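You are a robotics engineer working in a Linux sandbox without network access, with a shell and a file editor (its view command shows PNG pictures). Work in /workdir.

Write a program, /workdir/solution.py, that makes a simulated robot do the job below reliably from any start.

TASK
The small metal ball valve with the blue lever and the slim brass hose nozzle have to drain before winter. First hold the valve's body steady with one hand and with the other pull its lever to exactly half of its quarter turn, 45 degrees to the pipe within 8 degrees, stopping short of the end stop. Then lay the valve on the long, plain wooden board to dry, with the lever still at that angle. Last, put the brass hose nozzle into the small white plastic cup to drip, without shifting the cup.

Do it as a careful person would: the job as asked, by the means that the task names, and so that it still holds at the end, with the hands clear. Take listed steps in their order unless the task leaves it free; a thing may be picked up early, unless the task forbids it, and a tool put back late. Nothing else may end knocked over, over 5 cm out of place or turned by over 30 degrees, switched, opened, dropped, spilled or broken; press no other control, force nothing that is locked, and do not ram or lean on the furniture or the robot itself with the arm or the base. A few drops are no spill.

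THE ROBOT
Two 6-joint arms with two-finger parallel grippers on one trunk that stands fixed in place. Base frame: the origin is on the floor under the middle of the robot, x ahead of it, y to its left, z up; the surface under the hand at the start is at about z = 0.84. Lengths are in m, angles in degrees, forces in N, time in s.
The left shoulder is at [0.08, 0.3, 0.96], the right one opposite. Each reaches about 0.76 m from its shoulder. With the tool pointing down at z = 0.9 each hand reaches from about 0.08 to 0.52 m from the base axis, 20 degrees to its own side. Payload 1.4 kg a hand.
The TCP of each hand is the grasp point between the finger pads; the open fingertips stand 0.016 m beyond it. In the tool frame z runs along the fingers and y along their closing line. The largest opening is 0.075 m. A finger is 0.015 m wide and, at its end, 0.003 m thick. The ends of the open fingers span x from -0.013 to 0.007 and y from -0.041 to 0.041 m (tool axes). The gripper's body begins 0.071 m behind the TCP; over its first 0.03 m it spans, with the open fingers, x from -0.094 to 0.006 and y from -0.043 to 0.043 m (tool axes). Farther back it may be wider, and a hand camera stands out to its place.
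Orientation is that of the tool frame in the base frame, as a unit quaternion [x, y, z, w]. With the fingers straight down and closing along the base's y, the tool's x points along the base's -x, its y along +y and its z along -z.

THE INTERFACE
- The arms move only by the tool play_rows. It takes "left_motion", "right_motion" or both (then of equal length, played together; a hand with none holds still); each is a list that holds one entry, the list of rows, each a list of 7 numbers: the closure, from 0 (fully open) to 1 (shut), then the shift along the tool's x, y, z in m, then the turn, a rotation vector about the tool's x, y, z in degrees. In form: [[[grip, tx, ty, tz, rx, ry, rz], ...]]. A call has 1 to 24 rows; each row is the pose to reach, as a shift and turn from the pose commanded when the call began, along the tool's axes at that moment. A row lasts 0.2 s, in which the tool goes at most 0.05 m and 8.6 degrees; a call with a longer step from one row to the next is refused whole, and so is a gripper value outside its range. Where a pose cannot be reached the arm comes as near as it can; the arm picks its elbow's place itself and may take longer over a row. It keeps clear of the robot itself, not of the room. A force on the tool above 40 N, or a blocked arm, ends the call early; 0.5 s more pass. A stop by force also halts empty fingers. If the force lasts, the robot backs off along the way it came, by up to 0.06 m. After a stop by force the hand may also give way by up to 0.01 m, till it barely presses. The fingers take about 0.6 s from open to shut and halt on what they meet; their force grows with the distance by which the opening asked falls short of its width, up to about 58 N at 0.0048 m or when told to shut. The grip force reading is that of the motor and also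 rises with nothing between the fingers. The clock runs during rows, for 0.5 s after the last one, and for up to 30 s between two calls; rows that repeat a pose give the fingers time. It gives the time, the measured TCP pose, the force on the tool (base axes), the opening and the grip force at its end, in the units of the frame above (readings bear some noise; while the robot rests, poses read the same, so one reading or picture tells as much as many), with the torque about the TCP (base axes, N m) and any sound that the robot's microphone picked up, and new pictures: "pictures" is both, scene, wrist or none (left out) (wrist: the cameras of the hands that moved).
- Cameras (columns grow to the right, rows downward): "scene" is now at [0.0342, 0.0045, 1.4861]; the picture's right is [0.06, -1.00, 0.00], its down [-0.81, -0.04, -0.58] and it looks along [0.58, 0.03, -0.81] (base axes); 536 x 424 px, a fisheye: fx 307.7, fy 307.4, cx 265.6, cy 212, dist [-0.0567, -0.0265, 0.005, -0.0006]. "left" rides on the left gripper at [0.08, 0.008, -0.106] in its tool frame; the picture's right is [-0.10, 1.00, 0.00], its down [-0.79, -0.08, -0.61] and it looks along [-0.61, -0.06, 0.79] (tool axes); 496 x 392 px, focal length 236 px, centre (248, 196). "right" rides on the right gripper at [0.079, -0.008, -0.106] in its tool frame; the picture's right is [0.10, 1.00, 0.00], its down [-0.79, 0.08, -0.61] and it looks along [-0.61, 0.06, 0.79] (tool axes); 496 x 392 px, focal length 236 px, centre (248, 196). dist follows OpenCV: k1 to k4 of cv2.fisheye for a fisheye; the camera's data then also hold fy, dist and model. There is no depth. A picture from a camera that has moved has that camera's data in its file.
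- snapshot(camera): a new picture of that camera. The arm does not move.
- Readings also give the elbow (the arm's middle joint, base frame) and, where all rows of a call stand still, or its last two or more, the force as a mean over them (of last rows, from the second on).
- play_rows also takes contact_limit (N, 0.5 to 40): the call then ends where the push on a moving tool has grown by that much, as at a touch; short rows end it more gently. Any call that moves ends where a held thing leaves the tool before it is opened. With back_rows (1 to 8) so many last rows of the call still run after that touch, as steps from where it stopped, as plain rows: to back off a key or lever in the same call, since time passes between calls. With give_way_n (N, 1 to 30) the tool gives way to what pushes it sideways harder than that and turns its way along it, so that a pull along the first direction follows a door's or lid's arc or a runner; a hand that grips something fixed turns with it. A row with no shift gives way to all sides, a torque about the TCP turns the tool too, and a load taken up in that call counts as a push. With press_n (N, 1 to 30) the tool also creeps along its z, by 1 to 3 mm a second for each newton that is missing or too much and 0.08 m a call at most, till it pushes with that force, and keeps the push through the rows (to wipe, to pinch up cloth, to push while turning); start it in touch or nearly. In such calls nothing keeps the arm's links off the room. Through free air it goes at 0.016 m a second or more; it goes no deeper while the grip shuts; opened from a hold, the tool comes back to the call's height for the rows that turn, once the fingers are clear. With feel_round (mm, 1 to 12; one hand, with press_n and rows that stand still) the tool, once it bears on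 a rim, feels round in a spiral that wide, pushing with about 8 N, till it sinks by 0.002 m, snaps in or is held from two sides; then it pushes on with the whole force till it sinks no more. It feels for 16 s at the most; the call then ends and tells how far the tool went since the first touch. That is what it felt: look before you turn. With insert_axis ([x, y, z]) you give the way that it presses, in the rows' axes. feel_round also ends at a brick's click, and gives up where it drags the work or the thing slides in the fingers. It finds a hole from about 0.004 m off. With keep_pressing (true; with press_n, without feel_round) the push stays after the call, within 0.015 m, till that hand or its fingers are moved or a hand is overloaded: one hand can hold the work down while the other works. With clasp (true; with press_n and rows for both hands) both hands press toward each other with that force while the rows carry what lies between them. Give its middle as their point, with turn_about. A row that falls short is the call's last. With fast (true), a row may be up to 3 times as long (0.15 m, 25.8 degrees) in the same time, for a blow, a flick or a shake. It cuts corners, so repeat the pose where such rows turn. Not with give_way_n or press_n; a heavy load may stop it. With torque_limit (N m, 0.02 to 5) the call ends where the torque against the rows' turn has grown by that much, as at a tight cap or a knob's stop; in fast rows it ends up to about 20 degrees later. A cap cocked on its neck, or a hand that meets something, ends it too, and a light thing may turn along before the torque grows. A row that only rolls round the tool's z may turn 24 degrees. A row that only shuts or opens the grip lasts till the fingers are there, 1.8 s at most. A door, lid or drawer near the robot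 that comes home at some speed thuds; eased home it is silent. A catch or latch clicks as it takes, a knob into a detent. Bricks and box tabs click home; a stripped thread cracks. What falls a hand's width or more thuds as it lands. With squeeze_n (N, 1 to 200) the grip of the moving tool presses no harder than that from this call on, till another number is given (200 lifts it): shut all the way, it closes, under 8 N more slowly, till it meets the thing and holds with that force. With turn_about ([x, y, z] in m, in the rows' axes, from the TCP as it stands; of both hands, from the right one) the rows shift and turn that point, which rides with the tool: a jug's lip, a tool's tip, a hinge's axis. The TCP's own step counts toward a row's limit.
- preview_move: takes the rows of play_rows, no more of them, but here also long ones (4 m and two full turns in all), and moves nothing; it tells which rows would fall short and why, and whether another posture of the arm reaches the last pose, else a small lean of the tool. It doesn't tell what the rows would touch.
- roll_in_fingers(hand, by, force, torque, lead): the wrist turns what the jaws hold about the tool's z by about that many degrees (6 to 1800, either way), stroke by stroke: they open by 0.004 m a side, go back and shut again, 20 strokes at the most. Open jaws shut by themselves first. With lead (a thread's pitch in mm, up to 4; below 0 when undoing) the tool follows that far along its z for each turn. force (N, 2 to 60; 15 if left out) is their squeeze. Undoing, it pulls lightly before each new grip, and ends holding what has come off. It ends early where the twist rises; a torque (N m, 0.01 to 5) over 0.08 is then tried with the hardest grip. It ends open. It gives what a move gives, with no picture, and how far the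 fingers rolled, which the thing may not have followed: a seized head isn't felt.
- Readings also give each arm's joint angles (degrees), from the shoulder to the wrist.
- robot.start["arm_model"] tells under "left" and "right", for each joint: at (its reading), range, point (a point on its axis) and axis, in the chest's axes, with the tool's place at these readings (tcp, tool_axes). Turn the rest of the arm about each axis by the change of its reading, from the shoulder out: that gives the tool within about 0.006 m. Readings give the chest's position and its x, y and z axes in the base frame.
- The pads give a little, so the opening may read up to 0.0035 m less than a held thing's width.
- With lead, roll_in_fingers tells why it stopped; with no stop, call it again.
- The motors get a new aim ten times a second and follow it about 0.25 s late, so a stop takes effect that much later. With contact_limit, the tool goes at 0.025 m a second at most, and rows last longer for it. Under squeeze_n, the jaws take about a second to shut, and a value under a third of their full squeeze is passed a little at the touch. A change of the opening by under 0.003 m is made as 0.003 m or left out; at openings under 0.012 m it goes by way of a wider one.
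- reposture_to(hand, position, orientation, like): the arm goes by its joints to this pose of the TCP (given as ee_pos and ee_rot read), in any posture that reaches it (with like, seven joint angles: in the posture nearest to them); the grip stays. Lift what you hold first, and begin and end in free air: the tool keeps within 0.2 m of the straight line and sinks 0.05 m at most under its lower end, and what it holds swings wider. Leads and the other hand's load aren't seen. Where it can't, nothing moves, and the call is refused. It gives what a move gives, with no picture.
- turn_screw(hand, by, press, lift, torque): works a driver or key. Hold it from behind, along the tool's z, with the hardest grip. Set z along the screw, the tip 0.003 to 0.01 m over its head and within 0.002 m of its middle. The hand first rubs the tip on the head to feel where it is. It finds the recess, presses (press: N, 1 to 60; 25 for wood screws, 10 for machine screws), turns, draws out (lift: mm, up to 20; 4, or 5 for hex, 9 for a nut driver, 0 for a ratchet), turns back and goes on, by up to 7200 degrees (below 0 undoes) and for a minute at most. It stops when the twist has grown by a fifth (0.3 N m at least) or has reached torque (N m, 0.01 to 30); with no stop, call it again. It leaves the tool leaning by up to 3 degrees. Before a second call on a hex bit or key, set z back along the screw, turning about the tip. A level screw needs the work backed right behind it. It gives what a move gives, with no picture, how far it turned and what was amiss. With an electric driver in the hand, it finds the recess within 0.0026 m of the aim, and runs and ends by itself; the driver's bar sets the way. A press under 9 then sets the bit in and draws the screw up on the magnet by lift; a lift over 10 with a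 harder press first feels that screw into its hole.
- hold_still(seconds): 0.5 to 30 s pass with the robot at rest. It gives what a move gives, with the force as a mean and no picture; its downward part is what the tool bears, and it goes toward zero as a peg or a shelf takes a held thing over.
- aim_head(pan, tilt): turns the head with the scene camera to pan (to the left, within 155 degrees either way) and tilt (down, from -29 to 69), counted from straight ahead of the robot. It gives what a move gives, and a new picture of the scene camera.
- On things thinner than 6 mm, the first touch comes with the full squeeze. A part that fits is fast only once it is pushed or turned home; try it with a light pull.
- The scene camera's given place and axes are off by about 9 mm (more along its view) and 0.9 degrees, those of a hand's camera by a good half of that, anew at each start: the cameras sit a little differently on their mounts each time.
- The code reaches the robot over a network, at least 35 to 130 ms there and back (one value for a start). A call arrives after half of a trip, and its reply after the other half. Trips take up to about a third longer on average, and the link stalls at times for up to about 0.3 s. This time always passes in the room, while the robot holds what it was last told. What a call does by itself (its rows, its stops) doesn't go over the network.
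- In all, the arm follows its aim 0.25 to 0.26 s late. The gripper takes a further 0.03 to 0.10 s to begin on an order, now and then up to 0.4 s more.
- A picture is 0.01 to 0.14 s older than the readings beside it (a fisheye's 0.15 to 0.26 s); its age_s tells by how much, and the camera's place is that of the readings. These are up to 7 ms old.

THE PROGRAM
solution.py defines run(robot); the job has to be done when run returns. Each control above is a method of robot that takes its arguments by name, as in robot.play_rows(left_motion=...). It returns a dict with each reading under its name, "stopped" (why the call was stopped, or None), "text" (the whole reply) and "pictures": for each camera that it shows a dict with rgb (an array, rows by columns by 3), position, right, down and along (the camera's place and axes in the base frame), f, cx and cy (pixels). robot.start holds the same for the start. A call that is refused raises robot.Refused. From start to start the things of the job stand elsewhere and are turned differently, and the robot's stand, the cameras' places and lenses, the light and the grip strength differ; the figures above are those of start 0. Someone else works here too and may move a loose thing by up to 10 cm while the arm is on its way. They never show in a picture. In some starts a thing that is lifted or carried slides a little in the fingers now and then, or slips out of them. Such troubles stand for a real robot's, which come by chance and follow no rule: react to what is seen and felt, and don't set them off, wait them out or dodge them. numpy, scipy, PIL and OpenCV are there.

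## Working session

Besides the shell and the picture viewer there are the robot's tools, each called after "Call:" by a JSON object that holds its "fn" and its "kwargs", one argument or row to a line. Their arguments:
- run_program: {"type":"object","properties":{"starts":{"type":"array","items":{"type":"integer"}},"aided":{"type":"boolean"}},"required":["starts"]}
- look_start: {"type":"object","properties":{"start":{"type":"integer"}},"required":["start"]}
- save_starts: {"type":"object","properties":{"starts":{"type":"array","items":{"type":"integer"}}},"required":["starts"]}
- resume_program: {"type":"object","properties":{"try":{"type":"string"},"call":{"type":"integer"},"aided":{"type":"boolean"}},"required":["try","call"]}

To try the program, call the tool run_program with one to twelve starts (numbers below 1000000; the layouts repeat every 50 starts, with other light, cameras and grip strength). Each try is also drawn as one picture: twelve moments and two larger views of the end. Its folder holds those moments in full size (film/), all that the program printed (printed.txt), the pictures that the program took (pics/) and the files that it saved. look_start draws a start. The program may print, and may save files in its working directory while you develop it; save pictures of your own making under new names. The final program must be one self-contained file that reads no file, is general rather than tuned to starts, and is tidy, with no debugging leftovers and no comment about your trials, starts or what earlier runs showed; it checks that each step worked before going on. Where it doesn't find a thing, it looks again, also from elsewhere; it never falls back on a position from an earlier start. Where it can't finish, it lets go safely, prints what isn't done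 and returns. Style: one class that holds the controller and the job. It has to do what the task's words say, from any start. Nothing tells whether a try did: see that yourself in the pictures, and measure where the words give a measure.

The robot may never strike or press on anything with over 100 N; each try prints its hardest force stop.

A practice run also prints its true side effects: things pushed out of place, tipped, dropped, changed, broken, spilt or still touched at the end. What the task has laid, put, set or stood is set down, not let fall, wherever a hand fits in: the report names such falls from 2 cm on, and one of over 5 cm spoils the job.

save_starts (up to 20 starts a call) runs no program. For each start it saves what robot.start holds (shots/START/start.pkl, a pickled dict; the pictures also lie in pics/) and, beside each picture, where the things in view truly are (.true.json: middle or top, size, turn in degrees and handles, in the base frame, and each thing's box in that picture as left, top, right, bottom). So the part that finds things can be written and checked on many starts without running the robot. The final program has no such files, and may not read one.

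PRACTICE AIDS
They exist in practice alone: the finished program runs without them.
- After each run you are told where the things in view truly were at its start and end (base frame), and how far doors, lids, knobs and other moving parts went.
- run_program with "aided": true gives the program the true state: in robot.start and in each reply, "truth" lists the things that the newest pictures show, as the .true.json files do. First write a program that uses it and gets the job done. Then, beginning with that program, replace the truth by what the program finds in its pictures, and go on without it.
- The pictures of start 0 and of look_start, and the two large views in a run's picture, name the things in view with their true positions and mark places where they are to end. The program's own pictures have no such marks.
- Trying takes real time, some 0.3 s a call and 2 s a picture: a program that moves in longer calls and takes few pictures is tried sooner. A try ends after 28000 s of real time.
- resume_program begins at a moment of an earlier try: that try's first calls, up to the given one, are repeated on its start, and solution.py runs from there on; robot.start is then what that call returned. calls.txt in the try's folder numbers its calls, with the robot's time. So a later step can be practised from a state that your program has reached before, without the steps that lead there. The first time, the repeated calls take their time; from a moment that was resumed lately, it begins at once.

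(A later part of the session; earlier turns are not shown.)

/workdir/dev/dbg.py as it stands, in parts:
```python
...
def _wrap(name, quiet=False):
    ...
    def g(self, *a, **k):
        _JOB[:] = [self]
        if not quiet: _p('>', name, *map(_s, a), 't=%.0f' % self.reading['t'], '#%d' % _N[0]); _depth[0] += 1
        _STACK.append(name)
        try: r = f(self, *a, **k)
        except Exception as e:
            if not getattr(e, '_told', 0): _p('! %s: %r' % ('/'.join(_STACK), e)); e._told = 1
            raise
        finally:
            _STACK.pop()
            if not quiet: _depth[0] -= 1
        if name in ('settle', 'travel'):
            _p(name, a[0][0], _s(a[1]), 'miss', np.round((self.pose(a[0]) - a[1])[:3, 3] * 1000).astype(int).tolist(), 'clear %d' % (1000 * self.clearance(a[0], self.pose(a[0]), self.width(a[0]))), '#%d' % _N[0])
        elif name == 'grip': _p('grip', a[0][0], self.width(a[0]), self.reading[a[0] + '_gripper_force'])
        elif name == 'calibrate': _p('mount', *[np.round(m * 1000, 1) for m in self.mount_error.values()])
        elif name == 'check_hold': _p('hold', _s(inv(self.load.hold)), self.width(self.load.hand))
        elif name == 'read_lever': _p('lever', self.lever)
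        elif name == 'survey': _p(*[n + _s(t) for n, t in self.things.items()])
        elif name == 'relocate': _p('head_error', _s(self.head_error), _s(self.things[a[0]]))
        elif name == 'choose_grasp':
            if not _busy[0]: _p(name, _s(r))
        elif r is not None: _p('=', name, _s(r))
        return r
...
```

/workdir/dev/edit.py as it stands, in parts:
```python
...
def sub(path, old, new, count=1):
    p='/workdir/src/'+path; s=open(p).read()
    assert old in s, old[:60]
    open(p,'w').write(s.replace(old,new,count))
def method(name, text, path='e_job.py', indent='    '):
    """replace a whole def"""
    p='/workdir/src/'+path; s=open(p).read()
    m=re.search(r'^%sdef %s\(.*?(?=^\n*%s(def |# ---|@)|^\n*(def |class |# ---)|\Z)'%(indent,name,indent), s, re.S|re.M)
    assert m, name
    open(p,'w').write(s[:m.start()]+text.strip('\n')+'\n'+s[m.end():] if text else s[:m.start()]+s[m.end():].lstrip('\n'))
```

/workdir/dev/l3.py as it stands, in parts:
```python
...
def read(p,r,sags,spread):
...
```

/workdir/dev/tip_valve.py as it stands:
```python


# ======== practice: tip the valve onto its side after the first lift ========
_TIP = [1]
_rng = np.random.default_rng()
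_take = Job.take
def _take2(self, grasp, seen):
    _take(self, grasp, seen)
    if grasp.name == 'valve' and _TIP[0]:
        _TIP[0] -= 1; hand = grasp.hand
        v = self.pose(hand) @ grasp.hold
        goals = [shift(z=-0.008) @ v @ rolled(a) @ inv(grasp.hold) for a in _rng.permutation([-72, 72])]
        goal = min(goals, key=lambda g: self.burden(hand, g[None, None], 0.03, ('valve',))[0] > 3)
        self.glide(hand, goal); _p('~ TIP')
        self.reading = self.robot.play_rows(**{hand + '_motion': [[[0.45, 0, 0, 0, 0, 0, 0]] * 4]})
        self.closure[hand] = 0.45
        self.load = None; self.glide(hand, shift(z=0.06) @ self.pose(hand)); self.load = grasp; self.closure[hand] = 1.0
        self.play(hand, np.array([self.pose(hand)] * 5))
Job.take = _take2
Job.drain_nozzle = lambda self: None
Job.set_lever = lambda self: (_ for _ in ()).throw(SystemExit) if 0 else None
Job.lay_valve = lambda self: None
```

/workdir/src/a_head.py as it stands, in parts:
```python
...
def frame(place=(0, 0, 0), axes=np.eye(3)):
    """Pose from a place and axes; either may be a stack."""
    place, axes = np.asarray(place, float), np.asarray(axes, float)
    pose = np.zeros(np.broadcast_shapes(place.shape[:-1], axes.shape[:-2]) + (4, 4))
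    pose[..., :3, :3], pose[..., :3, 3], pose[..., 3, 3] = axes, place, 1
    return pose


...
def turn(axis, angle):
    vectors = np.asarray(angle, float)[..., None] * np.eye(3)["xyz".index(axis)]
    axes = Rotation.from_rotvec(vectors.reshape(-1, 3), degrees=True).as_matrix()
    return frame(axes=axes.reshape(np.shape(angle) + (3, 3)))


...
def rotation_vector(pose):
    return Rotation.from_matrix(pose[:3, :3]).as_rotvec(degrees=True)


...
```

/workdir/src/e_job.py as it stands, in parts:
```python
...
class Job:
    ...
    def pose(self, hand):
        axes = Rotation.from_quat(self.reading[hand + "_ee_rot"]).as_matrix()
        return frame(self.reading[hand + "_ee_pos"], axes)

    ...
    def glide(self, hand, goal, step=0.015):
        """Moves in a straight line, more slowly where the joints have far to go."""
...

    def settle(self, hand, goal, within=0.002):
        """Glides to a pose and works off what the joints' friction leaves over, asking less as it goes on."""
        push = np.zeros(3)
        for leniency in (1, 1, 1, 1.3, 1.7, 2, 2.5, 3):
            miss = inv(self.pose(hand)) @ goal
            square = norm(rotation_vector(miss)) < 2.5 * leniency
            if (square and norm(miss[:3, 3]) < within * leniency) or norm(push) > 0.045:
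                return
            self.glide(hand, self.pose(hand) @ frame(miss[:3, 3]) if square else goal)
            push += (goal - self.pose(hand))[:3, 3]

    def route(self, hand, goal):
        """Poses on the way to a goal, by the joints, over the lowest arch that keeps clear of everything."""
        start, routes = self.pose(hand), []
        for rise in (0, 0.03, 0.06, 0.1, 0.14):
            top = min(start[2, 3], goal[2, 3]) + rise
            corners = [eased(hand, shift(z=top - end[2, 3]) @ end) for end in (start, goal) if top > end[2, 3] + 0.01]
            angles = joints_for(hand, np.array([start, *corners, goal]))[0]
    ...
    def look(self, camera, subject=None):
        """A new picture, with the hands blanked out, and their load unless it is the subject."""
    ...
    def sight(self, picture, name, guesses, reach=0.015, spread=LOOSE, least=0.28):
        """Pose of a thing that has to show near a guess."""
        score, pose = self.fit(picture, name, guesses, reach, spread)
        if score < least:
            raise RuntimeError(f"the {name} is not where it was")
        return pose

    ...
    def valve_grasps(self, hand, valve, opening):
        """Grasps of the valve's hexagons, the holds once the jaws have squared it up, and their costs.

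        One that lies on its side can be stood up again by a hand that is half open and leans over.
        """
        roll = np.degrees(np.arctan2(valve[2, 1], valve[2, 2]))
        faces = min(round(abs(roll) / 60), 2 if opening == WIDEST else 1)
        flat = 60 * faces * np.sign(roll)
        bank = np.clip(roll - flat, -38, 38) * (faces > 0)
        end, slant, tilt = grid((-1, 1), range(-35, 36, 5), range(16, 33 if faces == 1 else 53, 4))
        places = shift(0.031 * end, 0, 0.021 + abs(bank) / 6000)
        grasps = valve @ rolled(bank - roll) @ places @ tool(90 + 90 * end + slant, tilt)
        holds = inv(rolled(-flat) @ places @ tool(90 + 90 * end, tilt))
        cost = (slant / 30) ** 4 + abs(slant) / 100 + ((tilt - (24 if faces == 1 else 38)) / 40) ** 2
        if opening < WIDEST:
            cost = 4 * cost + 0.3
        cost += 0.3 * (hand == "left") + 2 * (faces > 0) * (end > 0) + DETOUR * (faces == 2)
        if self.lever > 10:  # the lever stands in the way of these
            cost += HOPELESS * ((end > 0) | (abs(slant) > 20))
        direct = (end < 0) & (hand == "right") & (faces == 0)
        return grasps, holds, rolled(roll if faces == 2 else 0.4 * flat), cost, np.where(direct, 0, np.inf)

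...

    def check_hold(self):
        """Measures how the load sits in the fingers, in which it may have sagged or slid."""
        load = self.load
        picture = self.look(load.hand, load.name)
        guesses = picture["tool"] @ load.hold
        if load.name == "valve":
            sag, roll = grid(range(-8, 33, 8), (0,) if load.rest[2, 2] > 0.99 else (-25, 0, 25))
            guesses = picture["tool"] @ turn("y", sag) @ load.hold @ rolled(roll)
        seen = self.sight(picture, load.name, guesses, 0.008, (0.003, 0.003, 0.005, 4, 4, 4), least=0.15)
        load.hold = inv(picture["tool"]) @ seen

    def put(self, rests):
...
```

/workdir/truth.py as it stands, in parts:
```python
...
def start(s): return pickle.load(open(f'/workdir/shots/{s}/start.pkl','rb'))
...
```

Call:
{"fn": "run_program", "kwargs": {
  "starts": [26,28,30,31],
  "aided": true
}}

```text
start 26: the program ran to its end; ended at 326 s after 181 calls; force stops 0; side effects: spare ball valve is still touched; picture: runs/037_start26/film.png
truly, at the start (base frame, m): ball valve middle [0.586, -0.125, 0.862], turned 42.0 degrees; ball valve lever middle [0.597, -0.115, 0.888], turned to 0.0 degrees (shut 90.0, open 0.0); oak shelf board middle [0.408, 0.076, 0.85], turned -83.0 degrees; hose nozzle middle [0.531, 0.053, 0.882], turned -123.0 degrees; mixing cup middle [0.591, 0.145, 0.873], turned -21.0 degrees; chore list middle [0.535, -0.33, 0.84], its own corners [[0.584, -0.256, 0.84], [0.474, -0.265, 0.84], [0.486, -0.405, 0.84], [0.596, -0.395, 0.84]], 100% lying open; trailer hubcap middle [0.44, -0.6, 0.853], turned -90.0 degrees; tin of paste wax middle [0.73, -0.31, 0.853], turned 90.0 degrees; wheel cloth middle [0.677, -0.497, 0.843], its own corners [[0.746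, -0.572, 0.844], [0.749, -0.433, 0.843], [0.611, -0.425, 0.845], [0.608, -0.564, 0.843]], 100% lying open; sanding block middle [0.74, -0.15, 0.855], turned 90.0 degrees; waxing brush middle [0.72, 0.088, 0.882], turned 90.0 degrees
truly, at the end (base frame, m): ball valve middle [0.486, -0.149, 0.89], turned 84.0 degrees; ball valve lever middle [0.489, -0.133, 0.916], turned to 0.4 degrees (shut 90.0, open 0.0); oak shelf board middle [0.408, 0.076, 0.85], turned -83.0 degrees; hose nozzle middle [0.531, 0.053, 0.882], turned -123.0 degrees; mixing cup middle [0.591, 0.145, 0.873], turned -21.0 degrees; chore list middle [0.565, -0.315, 0.841], its own corners [[0.578, -0.227, 0.84], [0.482, -0.281, 0.84], [0.551, -0.403, 0.84], [0.647, -0.349, 0.84]], 100% lying open; sanding block middle [0.74, -0.15, 0.855], turned 90.0 degrees; tin of paste wax middle [0.73, -0.31, 0.853], turned 90.0 degrees; waxing brush middle [0.72, 0.088, 0.882], turned 90.0 degrees; wheel cloth middle [0.677, -0.497, 0.843], its own corners [[0.746, -0.572, 0.844], [0.749, -0.433, 0.843], [0.611, -0.425, 0.845], [0.608, -0.564, 0.843]], 100% lying open
truly, parts that move: ball valve lever turns from 90 (shut) to 0 (open) degrees: 0 at the start, 0 to 0.5 on the way, 0.4 at the end; spray bottle trigger turns from 0 (shut) to 20 (open) degrees: -0 at the start, -0 to -0 on the way, -0 at the end
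Done.

start 28: the program ran to its end; ended at 431 s after 206 calls; force stops 6, the hardest at 44 N; side effects: none; picture: runs/037_start28/film.png
truly, at the start (base frame, m): ball valve middle [0.476, -0.166, 0.862], turned -33.0 degrees; ball valve lever middle [0.489, -0.174, 0.888], turned to 0.0 degrees (shut 90.0, open 0.0); oak shelf board middle [0.452, 0.073, 0.85], turned 73.0 degrees; hose nozzle middle [0.574, 0.05, 0.882], turned 25.0 degrees; mixing cup middle [0.643, 0.166, 0.873], turned 55.0 degrees; chore list middle [0.585, -0.28, 0.84], its own corners [[0.634, -0.206, 0.84], [0.524, -0.215, 0.84], [0.536, -0.355, 0.84], [0.646, -0.345, 0.84]], 100% lying open; trailer hubcap middle [0.49, -0.55, 0.853], turned -90.0 degrees; wheel cloth middle [0.727, -0.447, 0.843], its own corners [[0.796, -0.522, 0.844], [0.799, -0.383, 0.843], [0.661, -0.375, 0.845], [0.658, -0.514, 0.843]], 100% lying open; tin of paste wax middle [0.78, -0.26, 0.853], turned 90.0 degrees; sanding block middle [0.79, -0.1, 0.855], turned 90.0 degrees; waxing brush middle [0.77, 0.062, 0.882], turned 90.0 degrees
truly, at the end (base frame, m): ball valve middle [0.429, -0.169, 0.856], turned -68.0 degrees; ball valve lever middle [0.411, -0.191, 0.849], turned to 0.0 degrees (shut 90.0, open 0.0); oak shelf board middle [0.452, 0.073, 0.85], turned 73.0 degrees; hose nozzle middle [0.574, 0.05, 0.882], turned 25.0 degrees; mixing cup middle [0.643, 0.166, 0.873], turned 55.0 degrees; trailer hubcap middle [0.49, -0.55, 0.853], turned -90.0 degrees; chore list middle [0.585, -0.28, 0.84], its own corners [[0.634, -0.206, 0.84], [0.524, -0.215, 0.84], [0.536, -0.355, 0.84], [0.646, -0.345, 0.84]], 100% lying open
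truly, parts that move: ball valve lever turns from 90 (shut) to 0 (open) degrees: 0 at the start, 0 to 0 on the way, 0 at the end
Not done: setting the lever and laying the valve on the board; putting the nozzle into the cup (a move was stopped: stopped in row 1 (right hand): the force on the tool passed its limit at 44 N (the readings are from after the stop); the commanded pose is now the measured one).

start 30: the program ran to its end; ended at 89 s after 54 calls; force stops 0; side effects: spare ball valve is still touched; picture: runs/037_start30/film.png
truly, at the start (base frame, m): ball valve middle [0.522, -0.177, 0.862], turned -82.0 degrees; ball valve lever middle [0.524, -0.192, 0.888], turned to 0.0 degrees (shut 90.0, open 0.0); oak shelf board middle [0.427, 0.034, 0.85], turned 99.0 degrees; hose nozzle middle [0.628, -0.09, 0.882], turned -63.0 degrees; mixing cup middle [0.639, 0.158, 0.873], turned 161.0 degrees; chore list middle [0.535, -0.33, 0.84], its own corners [[0.584, -0.256, 0.84], [0.474, -0.265, 0.84], [0.486, -0.405, 0.84], [0.596, -0.395, 0.84]], 100% lying open; trailer hubcap middle [0.44, -0.6, 0.853], turned -90.0 degrees; tin of paste wax middle [0.73, -0.31, 0.853], turned 90.0 degrees; wheel cloth middle [0.677, -0.497, 0.843], its own corners [[0.746, -0.572, 0.844], [0.749, -0.433, 0.843], [0.611, -0.425, 0.845], [0.608, -0.564, 0.843]], 100% lying open; sanding block middle [0.74, -0.15, 0.855], turned 90.0 degrees
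truly, at the end (base frame, m): ball valve middle [0.566, -0.144, 0.903], turned -47.0 degrees; ball valve lever middle [0.577, -0.155, 0.929], turned to 0.0 degrees (shut 90.0, open 0.0); oak shelf board middle [0.427, 0.034, 0.85], turned 99.0 degrees; hose nozzle middle [0.628, -0.09, 0.882], turned -63.0 degrees; mixing cup middle [0.639, 0.158, 0.873], turned 161.0 degrees; sanding block middle [0.74, -0.15, 0.855], turned 90.0 degrees; chore list middle [0.535, -0.33, 0.84], its own corners [[0.584, -0.256, 0.84], [0.474, -0.265, 0.84], [0.486, -0.405, 0.84], [0.596, -0.395, 0.84]], 100% lying open; tin of paste wax middle [0.73, -0.31, 0.853], turned 90.0 degrees; waxing brush middle [0.772, 0.057, 0.882], turned 90.0 degrees; wheel cloth middle [0.677, -0.497, 0.843], its own corners [[0.746, -0.572, 0.844], [0.749, -0.433, 0.843], [0.611, -0.425, 0.845], [0.608, -0.564, 0.843]], 100% lying open
truly, parts that move: ball valve lever turns from 90 (shut) to 0 (open) degrees: 0 at the start, 0 to 0 on the way, 0 at the end
Done.

start 31: the program ran to its end; ended at 416 s after 209 calls; force stops 3, the hardest at 63 N; side effects: spare ball valve is still touched; picture: runs/037_start31/film.png
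truly, at the start (base frame, m): ball valve middle [0.466, -0.101, 0.862], turned 23.0 degrees; ball valve lever middle [0.48, -0.095, 0.888], turned to 0.0 degrees (shut 90.0, open 0.0); oak shelf board middle [0.41, 0.076, 0.85], turned -90.0 degrees; hose nozzle middle [0.618, 0.109, 0.882], turned -12.0 degrees; mixing cup middle [0.52, 0.13, 0.873], turned 40.0 degrees; chore list middle [0.535, -0.33, 0.84], its own corners [[0.584, -0.256, 0.84], [0.474, -0.265, 0.84], [0.486, -0.405, 0.84], [0.596, -0.395, 0.84]], 100% lying open; trailer hubcap middle [0.44, -0.6, 0.853], turned -90.0 degrees; tin of paste wax middle [0.73, -0.31, 0.853], turned 90.0 degrees; wheel cloth middle [0.677, -0.497, 0.843], its own corners [[0.746, -0.572, 0.844], [0.749, -0.433, 0.843], [0.611, -0.425, 0.845], [0.608, -0.564, 0.843]], 100% lying open; sanding block middle [0.74, -0.15, 0.855], turned 90.0 degrees; waxing brush middle [0.72, 0.103, 0.882], turned 90.0 degrees
truly, at the end (base frame, m): ball valve middle [0.437, -0.183, 0.893], turned 58.0 degrees; ball valve lever middle [0.446, -0.17, 0.918], turned to 0.1 degrees (shut 90.0, open 0.0); oak shelf board middle [0.41, 0.076, 0.85], turned -90.0 degrees; hose nozzle middle [0.618, 0.109, 0.882], turned -12.0 degrees; mixing cup middle [0.52, 0.13, 0.873], turned 40.0 degrees; chore list middle [0.535, -0.33, 0.84], its own corners [[0.584, -0.256, 0.84], [0.474, -0.265, 0.84], [0.486, -0.405, 0.84], [0.596, -0.395, 0.84]], 100% lying open; tin of paste wax middle [0.73, -0.31, 0.853], turned 90.0 degrees; sanding block middle [0.74, -0.15, 0.855], turned 90.0 degrees; wheel cloth middle [0.677, -0.497, 0.843], its own corners [[0.746, -0.572, 0.844], [0.749, -0.433, 0.843], [0.611, -0.425, 0.845], [0.608, -0.564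, 0.843]], 100% lying open; trailer hubcap middle [0.44, -0.6, 0.853], turned -90.0 degrees; waxing brush middle [0.72, 0.103, 0.882], turned 90.0 degrees
truly, parts that move: ball valve lever turns from 90 (shut) to 0 (open) degrees: 0 at the start, 0 to 0.1 on the way, 0.1 at the end; spray bottle trigger turns from 0 (shut) to 20 (open) degrees: -0 at the start, -0 to -0 on the way, -0 at the end
Done.
```

```bash
cd /workdir; for s in 26 31; do echo == $s; awk '/~ TIP/{f=1} f' runs/037_start$s/log.txt | grep -E 'choose_grasp|choose_spot|!|grip |hold |> set_down|STOP|inspect [TF]|valve\[' -A1 | grep -E 'choose_grasp|choose_spot|!|grip |hold |set_down|STOP|TRUE ball valve \(|valve\[' | sed 's/board\[.*\(valve\[[^]]*\]\).*/\1/' | cut -c1-130 | head -64; done
```

```text
== 26
    ! drain_valve/pick: RuntimeError('the valve slipped')
  grip r 0.04 0.0
  valve[530 -176 861|78 0 -105]
    choose_grasp <valve right c3.72 o52 - [-31 -10 21|158 9 111]>
    choose_grasp <valve right c3.72 o52 - [-31 -10 21|158 9 111]>
      grip r 0.0259 4.2
      grip r 0.0257 53.1
         TRUE ball valve ([0.495, -0.177, 0.874], 74.0, 95)
      hold [-25 -6 21|159 13 117] 0.0257
  = choose_spot [419 -213 841|-60 0 -24]
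  ~ STOP stopped in row 9 (right hand): the held thing left the tool; the commanded pose is now the measured one
     TRUE ball valve ([0.544, -0.266, 0.856], 125.0, 104)
  ! drain_valve/travel: RuntimeError('the valve slipped')
  grip r 0.04 0.2
  valve[529 -279 861|128 0 105]
    choose_grasp <valve right c7.41 o75 - [-31 6 14|-153 12 -53]>
    choose_grasp <valve right c7.29 o75 - [-31 6 14|-156 8 -55]>
      grip r 0.0259 8.1
         TRUE ball valve ([0.56, -0.249, 0.856], 103.0, 100)
      grip r 0.0257 52.9
         TRUE ball valve ([0.541, -0.246, 0.865], 104.0, 106)
      hold [-39 2 15|-166 -16 -40] 0.0257
  = choose_spot [567 -136 861|30 0 105]
     TRUE ball valve ([0.575, -0.151, 0.898], 26.0, 86)
  hold [-40 0 14|-180 -24 -5] 0.0257
     TRUE ball valve ([0.579, -0.154, 0.89], 31.0, 51)
  > set_down [567 -136 861|30 0 105] t=213 #114
    grip r 0.0308 0.0
    grip r 0.0493 0.0
  valve[575 -160 861|34 0 105]
    choose_grasp <valve right c7.56 o52 - [-31 10 21|-153 20 -105]>
    choose_grasp <valve right c7.81 o52 - [-31 10 21|-153 20 -105]>
      grip r 0.0259 6.3
         TRUE ball valve ([0.595, -0.18, 0.856], 20.0, 97)
      grip r 0.0257 52.8
         TRUE ball valve ([0.586, -0.176, 0.857], 19.0, 93)
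      hold [-24 11 29|-162 20 -134] 0.0272
  = choose_spot [493 -149 841|80 0 24]
     TRUE ball valve ([0.494, -0.152, 0.894], 74.0, 42)
  hold [-26 14 25|-156 11 -118] 0.0256
     TRUE ball valve ([0.494, -0.152, 0.889], 78.0, 23)
  > set_down [493 -149 841|80 0 24] t=288 #154
    grip r 0.0304 0.5
    grip r 0.0495 0.0
  valve[504 -136 840|85 0 0]
    choose_grasp <valve right c0.00 o75 D [-31 0 21|-180 40 -180]>
    choose_grasp <valve right c0.00 o75 D [-31 0 21|-180 40 -180]>
      grip r 0.0259 5.9
      grip r 0.0257 52.7
         TRUE ball valve ([0.486, -0.149, 0.89], 84.0, 2)
      hold [-28 0 21|-179 54 179] 0.0257
== 31
    ! drain_valve/pick: RuntimeError('the valve slipped')
  grip r 0.04 0.0
  valve[508 -148 861|44 0 105]
    choose_grasp <valve right c4.18 o52 - [-31 10 21|-150 12 -110]>
    choose_grasp <valve right c4.05 o52 - [-31 10 21|-150 12 -110]>
      grip r 0.0259 9.0
         TRUE ball valve ([0.519, -0.165, 0.856], 43.0, 97)
      grip r 0.0257 51.9
         TRUE ball valve ([0.509, -0.161, 0.875], 44.0, 98)
      hold [-40 7 28|-136 46 -123] 0.0257
  = choose_spot [418 -120 841|90 0 24]
     TRUE ball valve ([0.426, -0.139, 0.922], 88.0, 53)
  hold [-39 7 28|-135 45 -121] 0.0257
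     TRUE ball valve ([0.427, -0.134, 0.911], 90.0, 51)
  > set_down [418 -120 841|90 0 24] t=146 #73
    grip r 0.0308 0.3
    grip r 0.0497 0.1
  valve[422 -113 861|75 0 105]
    choose_grasp <valve right c9.23 o75 - [-31 6 14|-144 -19 -66]>
    choose_grasp <valve right c9.23 o75 - [-31 6 14|-144 -19 -66]>
      grip r 0.0259 6.0
      grip r 0.0257 51.9
         TRUE ball valve ([0.428, -0.131, 0.88], 73.0, 108)
      hold [-35 7 13|-143 -20 -66] 0.0257
  = choose_spot [413 -229 861|-50 0 105]
     TRUE ball valve ([0.392, -0.215, 0.926], -23.0, 104)
  hold [-34 6 13|-142 -21 -66] 0.0257
     TRUE ball valve ([0.4, -0.248, 0.889], -51.0, 104)
  > set_down [413 -229 861|-50 0 105] t=225 #109
    grip r 0.0308 0.0
    grip r 0.0497 0.0
  valve[419 -232 861|-50 0 105]
    choose_grasp <valve right c9.72 o52 - [-31 10 21|-158 9 -111]>
    choose_grasp <valve right c9.72 o52 - [-31 10 21|-158 9 -111]>
      ~ STOP stopped in row 1 (right hand): the force on the tool passed its limit at 44 N (the readings are from after the stop);
      ! drain_valve/pick/take/settle: RuntimeError('a move was stopped: stopped in row 1 (right hand): the force on the tool passe
  grip r 0.0516 0.1
  valve[418 -231 861|-50 0 105]
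    choose_grasp <valve right c4.53 o52 - [-31 10 21|-152 -3 -117]>
    choose_grasp <valve right c4.53 o52 - [-31 10 21|-152 -3 -117]>
      ~ STOP stopped in row 3 (right hand): the force on the tool passed its limit at 40 N (the readings are from after the stop);
      ! drain_valve/pick/take/settle: RuntimeError('a move was stopped: stopped in row 3 (right hand): the force on the tool passe
  grip r 0.0516 0.1
  valve[418 -232 861|-50 0 105]
    choose_grasp <valve right c4.53 o52 - [-31 10 21|-162 22 -106]>
    choose_grasp <valve right c4.53 o52 - [-31 10 21|-162 22 -106]>
      ~ STOP stopped in row 1 (right hand): the force on the tool passed its limit at 63 N (the readings are from after the stop);
      grip r 0.0478 0.1
         TRUE ball valve ([0.396, -0.253, 0.856], -69.0, 96)
      grip r 0.0257 53.0
         TRUE ball valve ([0.381, -0.255, 0.884], -69.0, 91)
      hold [-31 13 26|-170 6 -122] 0.0257
  = choose_spot [445 -176 841|50 0 24]
     TRUE ball valve ([0.438, -0.206, 0.926], 31.0, 36)
  hold [-31 14 26|-170 5 -122] 0.0257
     TRUE ball valve ([0.45, -0.188, 0.891], 50.0, 26)
  > set_down [445 -176 841|50 0 24] t=380 #184
    grip r 0.0308 0.2
    grip r 0.0497 0.0
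  valve[439 -199 840|58 0 0]
    choose_grasp <valve right c0.00 o75 D [-31 0 21|-180 40 -180]>
    choose_grasp <valve right c0.00 o75 D [-31 0 21|180 40 180]>
      grip r 0.0259 5.0
      grip r 0.0257 52.5
```

```bash
cd /workdir; awk '/~ TIP/{f=1} f' runs/037_start28/log.txt | grep -v -E 'fit[0-9]+ (board|cup|nozzle)|head_error' | cut -c1-150 | head -110
```

```text
    ~ TIP
       TRUE ball valve ([0.47, -0.174, 0.868], -35.0, 72)
       TRUE ball valve ([0.417, -0.171, 0.856], -39.0, 104)
       TRUE ball valve ([0.417, -0.171, 0.856], -38.0, 105)
    ! drain_valve/pick: RuntimeError('the valve slipped')
> recover t=45 #28
  grip r 0.04 0.1
  travel r [330 -360 1030|180 10 180] miss [-1, 1, -3] clear 170 #32
> drain_valve t=55 #32
  > survey board valve nozzle cup t=55 #32
    fit11 valve 0.45 [427 -153 862|-38 0 105] d [-13, -7, 0]
    > inspect valve [481 -153 861|-32 0 105] t=56 #34
      travel r [405 -166 972|-46 -18 -178] miss [-2, -2, 2] clear 80 #36
      fit15 valve 0.63 [431 -148 862|-38 0 107] d [11, 12, 0]
      travel r [330 -360 1030|180 10 180] miss [3, 1, -3] clear 169 #39
    = inspect True
  board[448 81 840|73 0 0] nozzle[574 57 840|0 0 0] cup[643 175 840|30 0 0] valve[431 -147 861|-38 0 105]
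  > pick valve t=82 #39
    choose_grasp <valve right c3.72 o52 - [-31 10 21|-158 9 -111]>
    travel r [336 -163 952|127 19 139] miss [3, 0, 6] clear 68 #40
    fit16 valve 0.56 [432 -151 860|-38 1 103] d [1, -4, 0]
    = find [432 -151 860|-38 1 103]
    choose_grasp <valve right c3.72 o52 - [-31 10 21|-158 9 -111]>
    > take <valve right c3.72 o52 - [-31 10 21|-158 9 -111]> [432 -151 860|-38 1 103] t=86 #41
      travel r [362 -160 918|128 18 142] miss [0, 0, 1] clear 26 #42
      fit17 valve 0.43 [431 -152 861|-37 2 102] d [-1, -1, 1]
      settle r [377 -156 886|129 18 143] miss [1, 0, 1] clear -3 #44
      fit18 valve 0.43 [431 -152 861|-37 2 102] d [0, 0, 0]
      settle r [392 -151 867|128 17 143] miss [-5, -1, -1] clear -5 #49
      fit19 valve 0.42 [430 -152 856|-37 2 102] d [-1, 0, -5]
      ~ STOP stopped in row 1 (right hand): the force on the tool passed its limit at 42 N (the readings are from after the stop); the commanded pose 
      ! drain_valve/pick/take/settle: RuntimeError('a move was stopped: stopped in row 1 (right hand): the force on the tool passed its limit at 42 N 
> recover t=94 #51
  grip r 0.0519 0.0
  travel r [330 -360 1030|180 10 180] miss [-2, 0, 4] clear 176 #55
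> drain_valve t=102 #55
  > survey board valve nozzle cup t=102 #55
    fit22 valve 0.45 [425 -157 861|-38 0 105] d [-14, -11, 0]
    > inspect valve [430 -152 861|-37 0 105] t=103 #57
      travel r [404 -171 972|-46 -18 -178] miss [1, 1, 4] clear 84 #59
      fit26 valve 0.61 [431 -148 862|-37 1 107] d [12, 16, -1]
      travel r [330 -360 1030|180 10 180] miss [3, -1, -5] clear 167 #62
    = inspect True
  board[447 77 840|73 0 0] nozzle[572 53 840|0 0 0] cup[642 171 840|42 0 0] valve[431 -148 861|-37 0 105]
  > pick valve t=128 #62
    choose_grasp <valve right c4.53 o52 - [-31 10 21|-152 -3 -117]>
    travel r [333 -170 946|138 28 138] miss [3, 0, 6] clear 65 #63
    fit27 valve 0.61 [432 -152 862|-37 1 105] d [1, -4, 1]
    = find [432 -152 862|-37 1 105]
    choose_grasp <valve right c4.53 o52 - [-31 10 21|-152 -3 -117]>
    > take <valve right c4.53 o52 - [-31 10 21|-152 -3 -117]> [432 -152 862|-37 1 105] t=132 #64
      travel r [359 -165 915|139 27 138] miss [-2, 1, 0] clear 23 #65
      fit28 valve 0.57 [432 -153 862|-37 1 104] d [0, -1, 0]
      settle r [376 -159 884|139 27 139] miss [2, 0, 2] clear -5 #67
      fit29 valve 0.34 [431 -153 862|-37 1 104] d [-1, 0, 0]
      ~ STOP stopped in row 3 (right hand): the force on the tool passed its limit at 40 N (the readings are from after the stop); the commanded pose 
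      ! drain_valve/pick/take/settle: RuntimeError('a move was stopped: stopped in row 3 (right hand): the force on the tool passed its limit at 40 N 
> recover t=136 #69
  grip r 0.0519 0.1
  travel r [330 -360 1030|180 10 180] miss [1, 2, 3] clear 176 #73
> drain_valve t=144 #73
  > survey board valve nozzle cup t=144 #73
    fit32 valve 0.44 [425 -163 862|-38 0 105] d [-14, -17, 0]
    > inspect valve [431 -153 861|-37 0 105] t=146 #75
      travel r [406 -174 972|-66 -18 -178] miss [-2, -3, 0] clear 78 #77
      fit36 valve 0.59 [430 -149 860|-38 0 108] d [11, 20, -3]
      travel r [330 -360 1030|180 10 180] miss [6, 1, -1] clear 171 #80
    = inspect True
  board[446 71 840|73 0 0] nozzle[571 47 840|0 0 0] cup[642 165 840|48 0 0] valve[430 -148 861|-38 0 105]
  > pick valve t=169 #80
    choose_grasp <valve right c4.53 o52 - [-31 10 21|-162 22 -106]>
    travel r [341 -159 957|116 10 143] miss [0, -1, 2] clear 72 #81
    fit37 valve 0.57 [429 -150 863|-37 2 106] d [-1, -2, 1]
    = find [429 -150 863|-37 2 106]
    choose_grasp <valve right c4.53 o52 - [-31 10 21|-162 22 -106]>
    > take <valve right c4.53 o52 - [-31 10 21|-162 22 -106]> [429 -150 863|-37 2 106] t=173 #82
      travel r [361 -158 922|117 8 143] miss [0, 0, 4] clear 34 #83
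      fit38 valve 0.60 [430 -152 862|-37 2 105] d [1, -2, -1]
      settle r [377 -156 887|117 8 143] miss [1, 1, -1] clear -3 #85
      fit39 valve 0.57 [430 -152 862|-37 2 105] d [0, 0, 0]
         TRUE ball valve ([0.417, -0.171, 0.856], -39.0, 105)
         TRUE ball valve ([0.418, -0.171, 0.856], -40.0, 103)
      settle r [392 -152 867|116 8 143] miss [-3, -1, -4] clear -6 #91
      fit40 valve 0.55 [431 -152 863|-39 2 105] d [1, 0, 1]
         TRUE ball valve ([0.417, -0.172, 0.856], -40.0, 105)
         TRUE ball valve ([0.418, -0.172, 0.856], -41.0, 105)
      settle r [393 -151 867|115 8 143] miss [-4, -1, -3] clear -6 #97
         TRUE ball valve ([0.416, -0.178, 0.856], -17.0, 99)
      grip r 0.037 4.7
         TRUE ball valve ([0.416, -0.178, 0.856], -16.0, 99)
      grip r 0.0354 51.8
      ! drain_valve/pick/take: RuntimeError('the fingers missed the valve')
> recover t=192 #99
     TRUE ball valve ([0.418, -0.179, 0.856], -23.0, 102)
  grip r 0.0403 4.3
     TRUE ball valve ([0.426, -0.167, 0.856], -69.0, 105)
  travel r [330 -360 1030|180 10 180] miss [-2, 1, 4] clear 177 #103
> drain_valve t=201 #103
  > survey board valve nozzle cup t=201 #103
    fit43 valve 0.42 [359 -182 861|-92 0 -105] d [25, -23, 0]
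    > inspect valve [431 -152 861|-39 0 105] t=202 #105
      travel r [380 -175 972|-66 -18 -178] miss [1, -1, 4] clear 79 #107
      fit47 valve 0.61 [446 -152 861|-67 1 108] d [48, 24, -2]
      travel r [330 -360 1030|180 10 180] miss [2, 1, -3] clear 164 #110
    = inspect True
  board[447 68 840|73 0 0] nozzle[572 44 840|0 0 0] cup[642 162 840|48 0 0] valve[446 -152 861|-67 0 105]
  > pick valve t=225 #110
    choose_grasp <valve right c3.73 o52 - [-31 10 21|-158 9 -111]>
    travel r [355 -119 952|97 19 139] miss [3, 1, 3] clear 66 #111
    fit48 valve 0.57 [444 -154 861|-67 2 102] d [-3, -2, 1]
```

```bash
cd /workdir; for s in 26 31; do grep -B1 -E '^ *hold ' runs/037_start$s/log.txt | grep -v '^--' | cut -c1-100 | paste - - | sed 's/  */ /g'; echo; done; head -c 1200 runs/037_start28/calls.txt; echo; cat dev/full.py; for r in runs/03[3-6]*; do grep -B1 -E '^ *hold ' $r/log.txt | grep 'fit.* valve' | awk '{printf "%s ", $3}'; done
```

```text
 fit20 valve 0.46 [564 -133 849|50 19 1] d [0, 3, 0]	 hold [-33 -1 20|178 55 -180] 0.0257
 fit33 valve 0.40 [522 -185 873|75 5 -94] d [-1, -1, 1]	 hold [-25 -6 21|159 13 117] 0.0257
 fit46 valve 0.38 [526 -247 876|108 1 128] d [-2, 2, 3]	 hold [-39 2 15|-166 -16 -40] 0.0257
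 fit47 valve 0.45 [571 -139 910|27 2 139] d [1, -2, -1]	 hold [-40 0 14|-180 -24 -5] 0.0257
 fit55 valve 0.35 [579 -153 852|24 4 77] d [-3, 2, -5]	 hold [-24 11 29|-162 20 -134] 0.0272
 fit56 valve 0.37 [484 -146 875|76 0 44] d [1, 1, 1]	 hold [-26 14 25|-156 11 -118] 0.0256
 fit62 valve 0.43 [491 -153 860|85 14 0] d [1, -3, 2]	 hold [-28 0 21|-179 54 179] 0.0257

 fit8 valve 0.47 [456 -105 880|23 2 0] d [1, 0, 9]	 hold [-32 0 21|-180 40 180] 0.0257
 fit21 valve 0.36 [480 -138 858|65 22 78] d [-1, 4, -1]	 hold [-40 7 28|-136 46 -123] 0.0257
 fit22 valve 0.41 [416 -129 887|89 8 27] d [-1, -1, 0]	 hold [-39 7 28|-135 45 -121] 0.0257
 fit31 valve 0.50 [409 -122 892|74 4 107] d [-1, -2, 0]	 hold [-35 7 13|-143 -20 -66] 0.0257
 fit32 valve 0.50 [420 -220 923|-50 2 110] d [-1, 1, 0]	 hold [-34 6 13|-142 -21 -66] 0.0257
 fit63 valve 0.35 [405 -247 888|-69 3 90] d [2, 0, -3]	 hold [-31 13 26|-170 6 -122] 0.0257
 fit64 valve 0.41 [450 -174 902|50 -3 24] d [0, 0, 0]	 hold [-31 14 26|-170 5 -122] 0.0257
 fit70 valve 0.43 [437 -183 875|58 3 -1] d [1, 1, 10]	 hold [-32 0 18|-180 43 179] 0.0257

1 2.3 s play_rows
2 2.4 s snapshot
3 3.9 s play_rows
4 4.0 s snapshot
5 6.4 s play_rows
6 8.6 s play_rows
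7 8.7 s snapshot
8 10.2 s play_rows
9 10.3 s snapshot
10 12.9 s play_rows
11 14.3 s aim_head
12 14.4 s snapshot
13 22.2 s play_rows
14 22.2 s snapshot
15 23.9 s play_rows
16 24.0 s snapshot
17 25.4 s play_rows
18 25.5 s snapshot
19 26.6 s play_rows
20 26.7 s snapshot
21 31.6 s play_rows
22 32.9 s play_rows
23 34.9 s play_rows
24 35.0 s snapshot
25 39.6 s play_rows
26 41.2 s play_rows
27 43.2 s play_rows
28 45.0 s play_rows
29 46.1 s hold_still
30 47.7 s play_rows
31 49.9 s play_rows
32 55.1 s play_rows
33 56.1 s aim_head
34 56.2 s snapshot
35 70.6 s play_rows
36 72.4 s play_rows
37 72.5 s snapshot
38 80.3 s play_rows
39 82.1 s play_rows
40 85.7 s play_rows
41 85.8 s snapshot
42 87.4 s play_rows
43 87.5 s snapshot
44 88.8 s play_rows
45 88.9 s snapshot
46 90.2 s play_rows
47 91.0 s play_rows
48 91.8 s play_rows
49 92.6 s play_rows
50 92.7 s snapshot
51 93.7 s play_rows
52 94.8 s hold_still
53 96.2 s play_rows
54 98.3 s play_rows
55 101.8 s play_rows
56 103.0 s aim_head
57 103.1 s snapshot
58 117.0 s play_rows
59 118.8 s play_rows
60 118.9 s snapshot
61 126.7 s play_rows
62 128.3
# python3 dev/full.py run idx... -> whole pictures with the fit
import sys; sys.argv=sys.argv; exec(open('/workdir/dev/fits.py').read().split("if __name__")[0])
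t=[]
for a in sys.argv[1:]:
    if '_' in a: R=load(a); run=a; continue
    r=R[int(a)]; p=pic(r); M=shape(r['name'],r['lever'] if r['name']=='valve' else 0)
    im=p['rgb'].copy(); im[...,1][~r['free']]//=2; im=np.ascontiguousarray(im)
    for q in outline(p,M,inv(p['pose'])@r['pose'])[1]: cv2.circle(im,(int(q[0]),int(q[1])),0,(255,0,255),-1)
    if r['poses'] is not None:
        for q in outline(p,M,inv(p['pose'])@r['poses'][len(r['poses'])//2])[1]: cv2.circle(im,(int(q[0]),int(q[1])),0,(0,255,0),-1)
    im=cv2.resize(im,(536,424)); cv2.putText(im,f"{run} {a} {r['score']:.2f}",(3,15),0,.5,(255,0,0),1,16); t.append(im[...,::-1])
sheet(t,3)
0.48 0.41 0.37 0.36 0.36 0.42 0.42 0.49 0.47 0.44 0.62 0.45 0.45 0.40 0.61 0.39 0.52 0.47 0.40 0.52 0.54 0.36 0.43 0.41 0.49 0.48 0.60 0.47 0.46 0.35 0.62 0.36 0.46 0.44 0.37 0.56 0.66 0.39 0.39 0.36 0.58 0.37 0.46 0.41 0.42 0.38 0.38 0.58 0.53 0.55 0.41 0.48 0.59 0.51 0.50 0.58 0.50 0.57 
```

```bash
cd /workdir; python3 dev/full.py 037_start31 21 22 63 037_start26 46 47 55
```

```text
(no output)
```

View /workdir/pics/m.png

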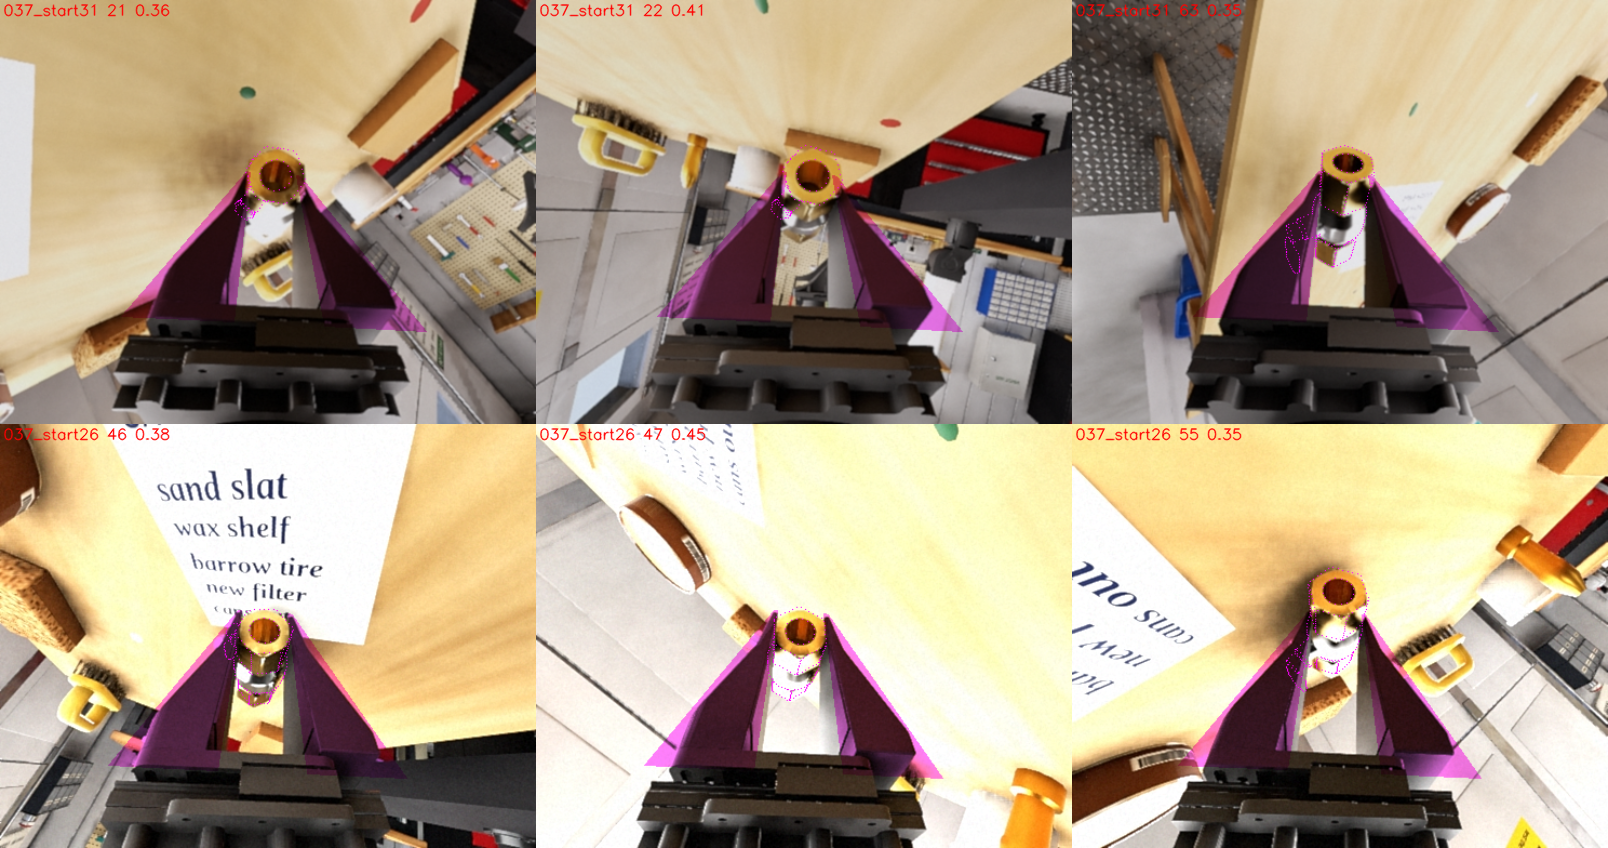

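```bash
cd /workdir; cat > /tmp/e4.py <<'EOF'
import sys; sys.path.insert(0,'dev')
from edit import *
sub('e_job.py','np.clip(roll - flat, -38, 38) * (faces > 0)','np.clip(roll - flat, -30, 30) * (faces > 0)')
sub('e_job.py','0.021 + abs(bank) / 6000)','0.021 + abs(bank) * opening / 200)')
method('check_hold','''
    def check_hold(self):
        """Measures how the load sits in the fingers, in which it may have sagged or slid."""
        load = self.load
        if load.name == "valve" and load.rest[2, 2] < 0.99:  # lying on its side, it is hidden by a finger
            return
        picture = self.look(load.hand, load.name)
        guesses = picture["tool"] @ turn("y", range(-8, 33, 8) if load.name == "valve" else 0) @ load.hold
        seen = self.sight(picture, load.name, guesses, 0.008, (0.003, 0.003, 0.005, 4, 4, 4), least=0.15)
        load.hold = inv(picture["tool"]) @ seen
''')
method('settle', '''
    def settle(self, hand, goal, within=0.002):
        """Glides to a pose and works off what the joints' friction leaves over, asking less as it goes on.

        It gives up where something is in the way.
        """
        push = np.zeros(3)
        for leniency in (1, 1, 1, 1.3, 1.7, 2, 2.5, 3):
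            miss = inv(self.pose(hand)) @ goal
            square = norm(rotation_vector(miss)) < 2.5 * leniency
            if square and norm(miss[:3, 3]) < within * leniency:
                return
            self.glide(hand, self.pose(hand) @ frame(miss[:3, 3]) if square else goal)
            push += (goal - self.pose(hand))[:3, 3]
            if norm(push) > 0.045 or self.reading[hand + "_wrist_force"] @ push < -25 * norm(push):
                return
''')
EOF
python3 /tmp/e4.py; python3 - <<'EOF'
p='/workdir/dev/dbg.py'; s=open(p).read()
s=s.replace("""'#%d' % _N[0])
        elif name == 'grip'""","""'#%d' % _N[0], 'F', np.round(self.reading[a[0] + '_wrist_force']).astype(int).tolist())
        elif name == 'grip'""")
open(p,'w').write(s)
EOF
grep -n "wrist_force" dev/dbg.py | cut -c1-80; python3 -c "
import pickle; s=pickle.load(open('/workdir/shots/0/start.pkl','rb')); print(type(s['left_wrist_force']))"; dev/build.sh dev/dbg.py dev/tip_valve.py
```

```text
31:            _p(name, a[0][0], _s(a[1]), 'miss', np.round((self.pose(a[0]) - a
<class 'list'>
```

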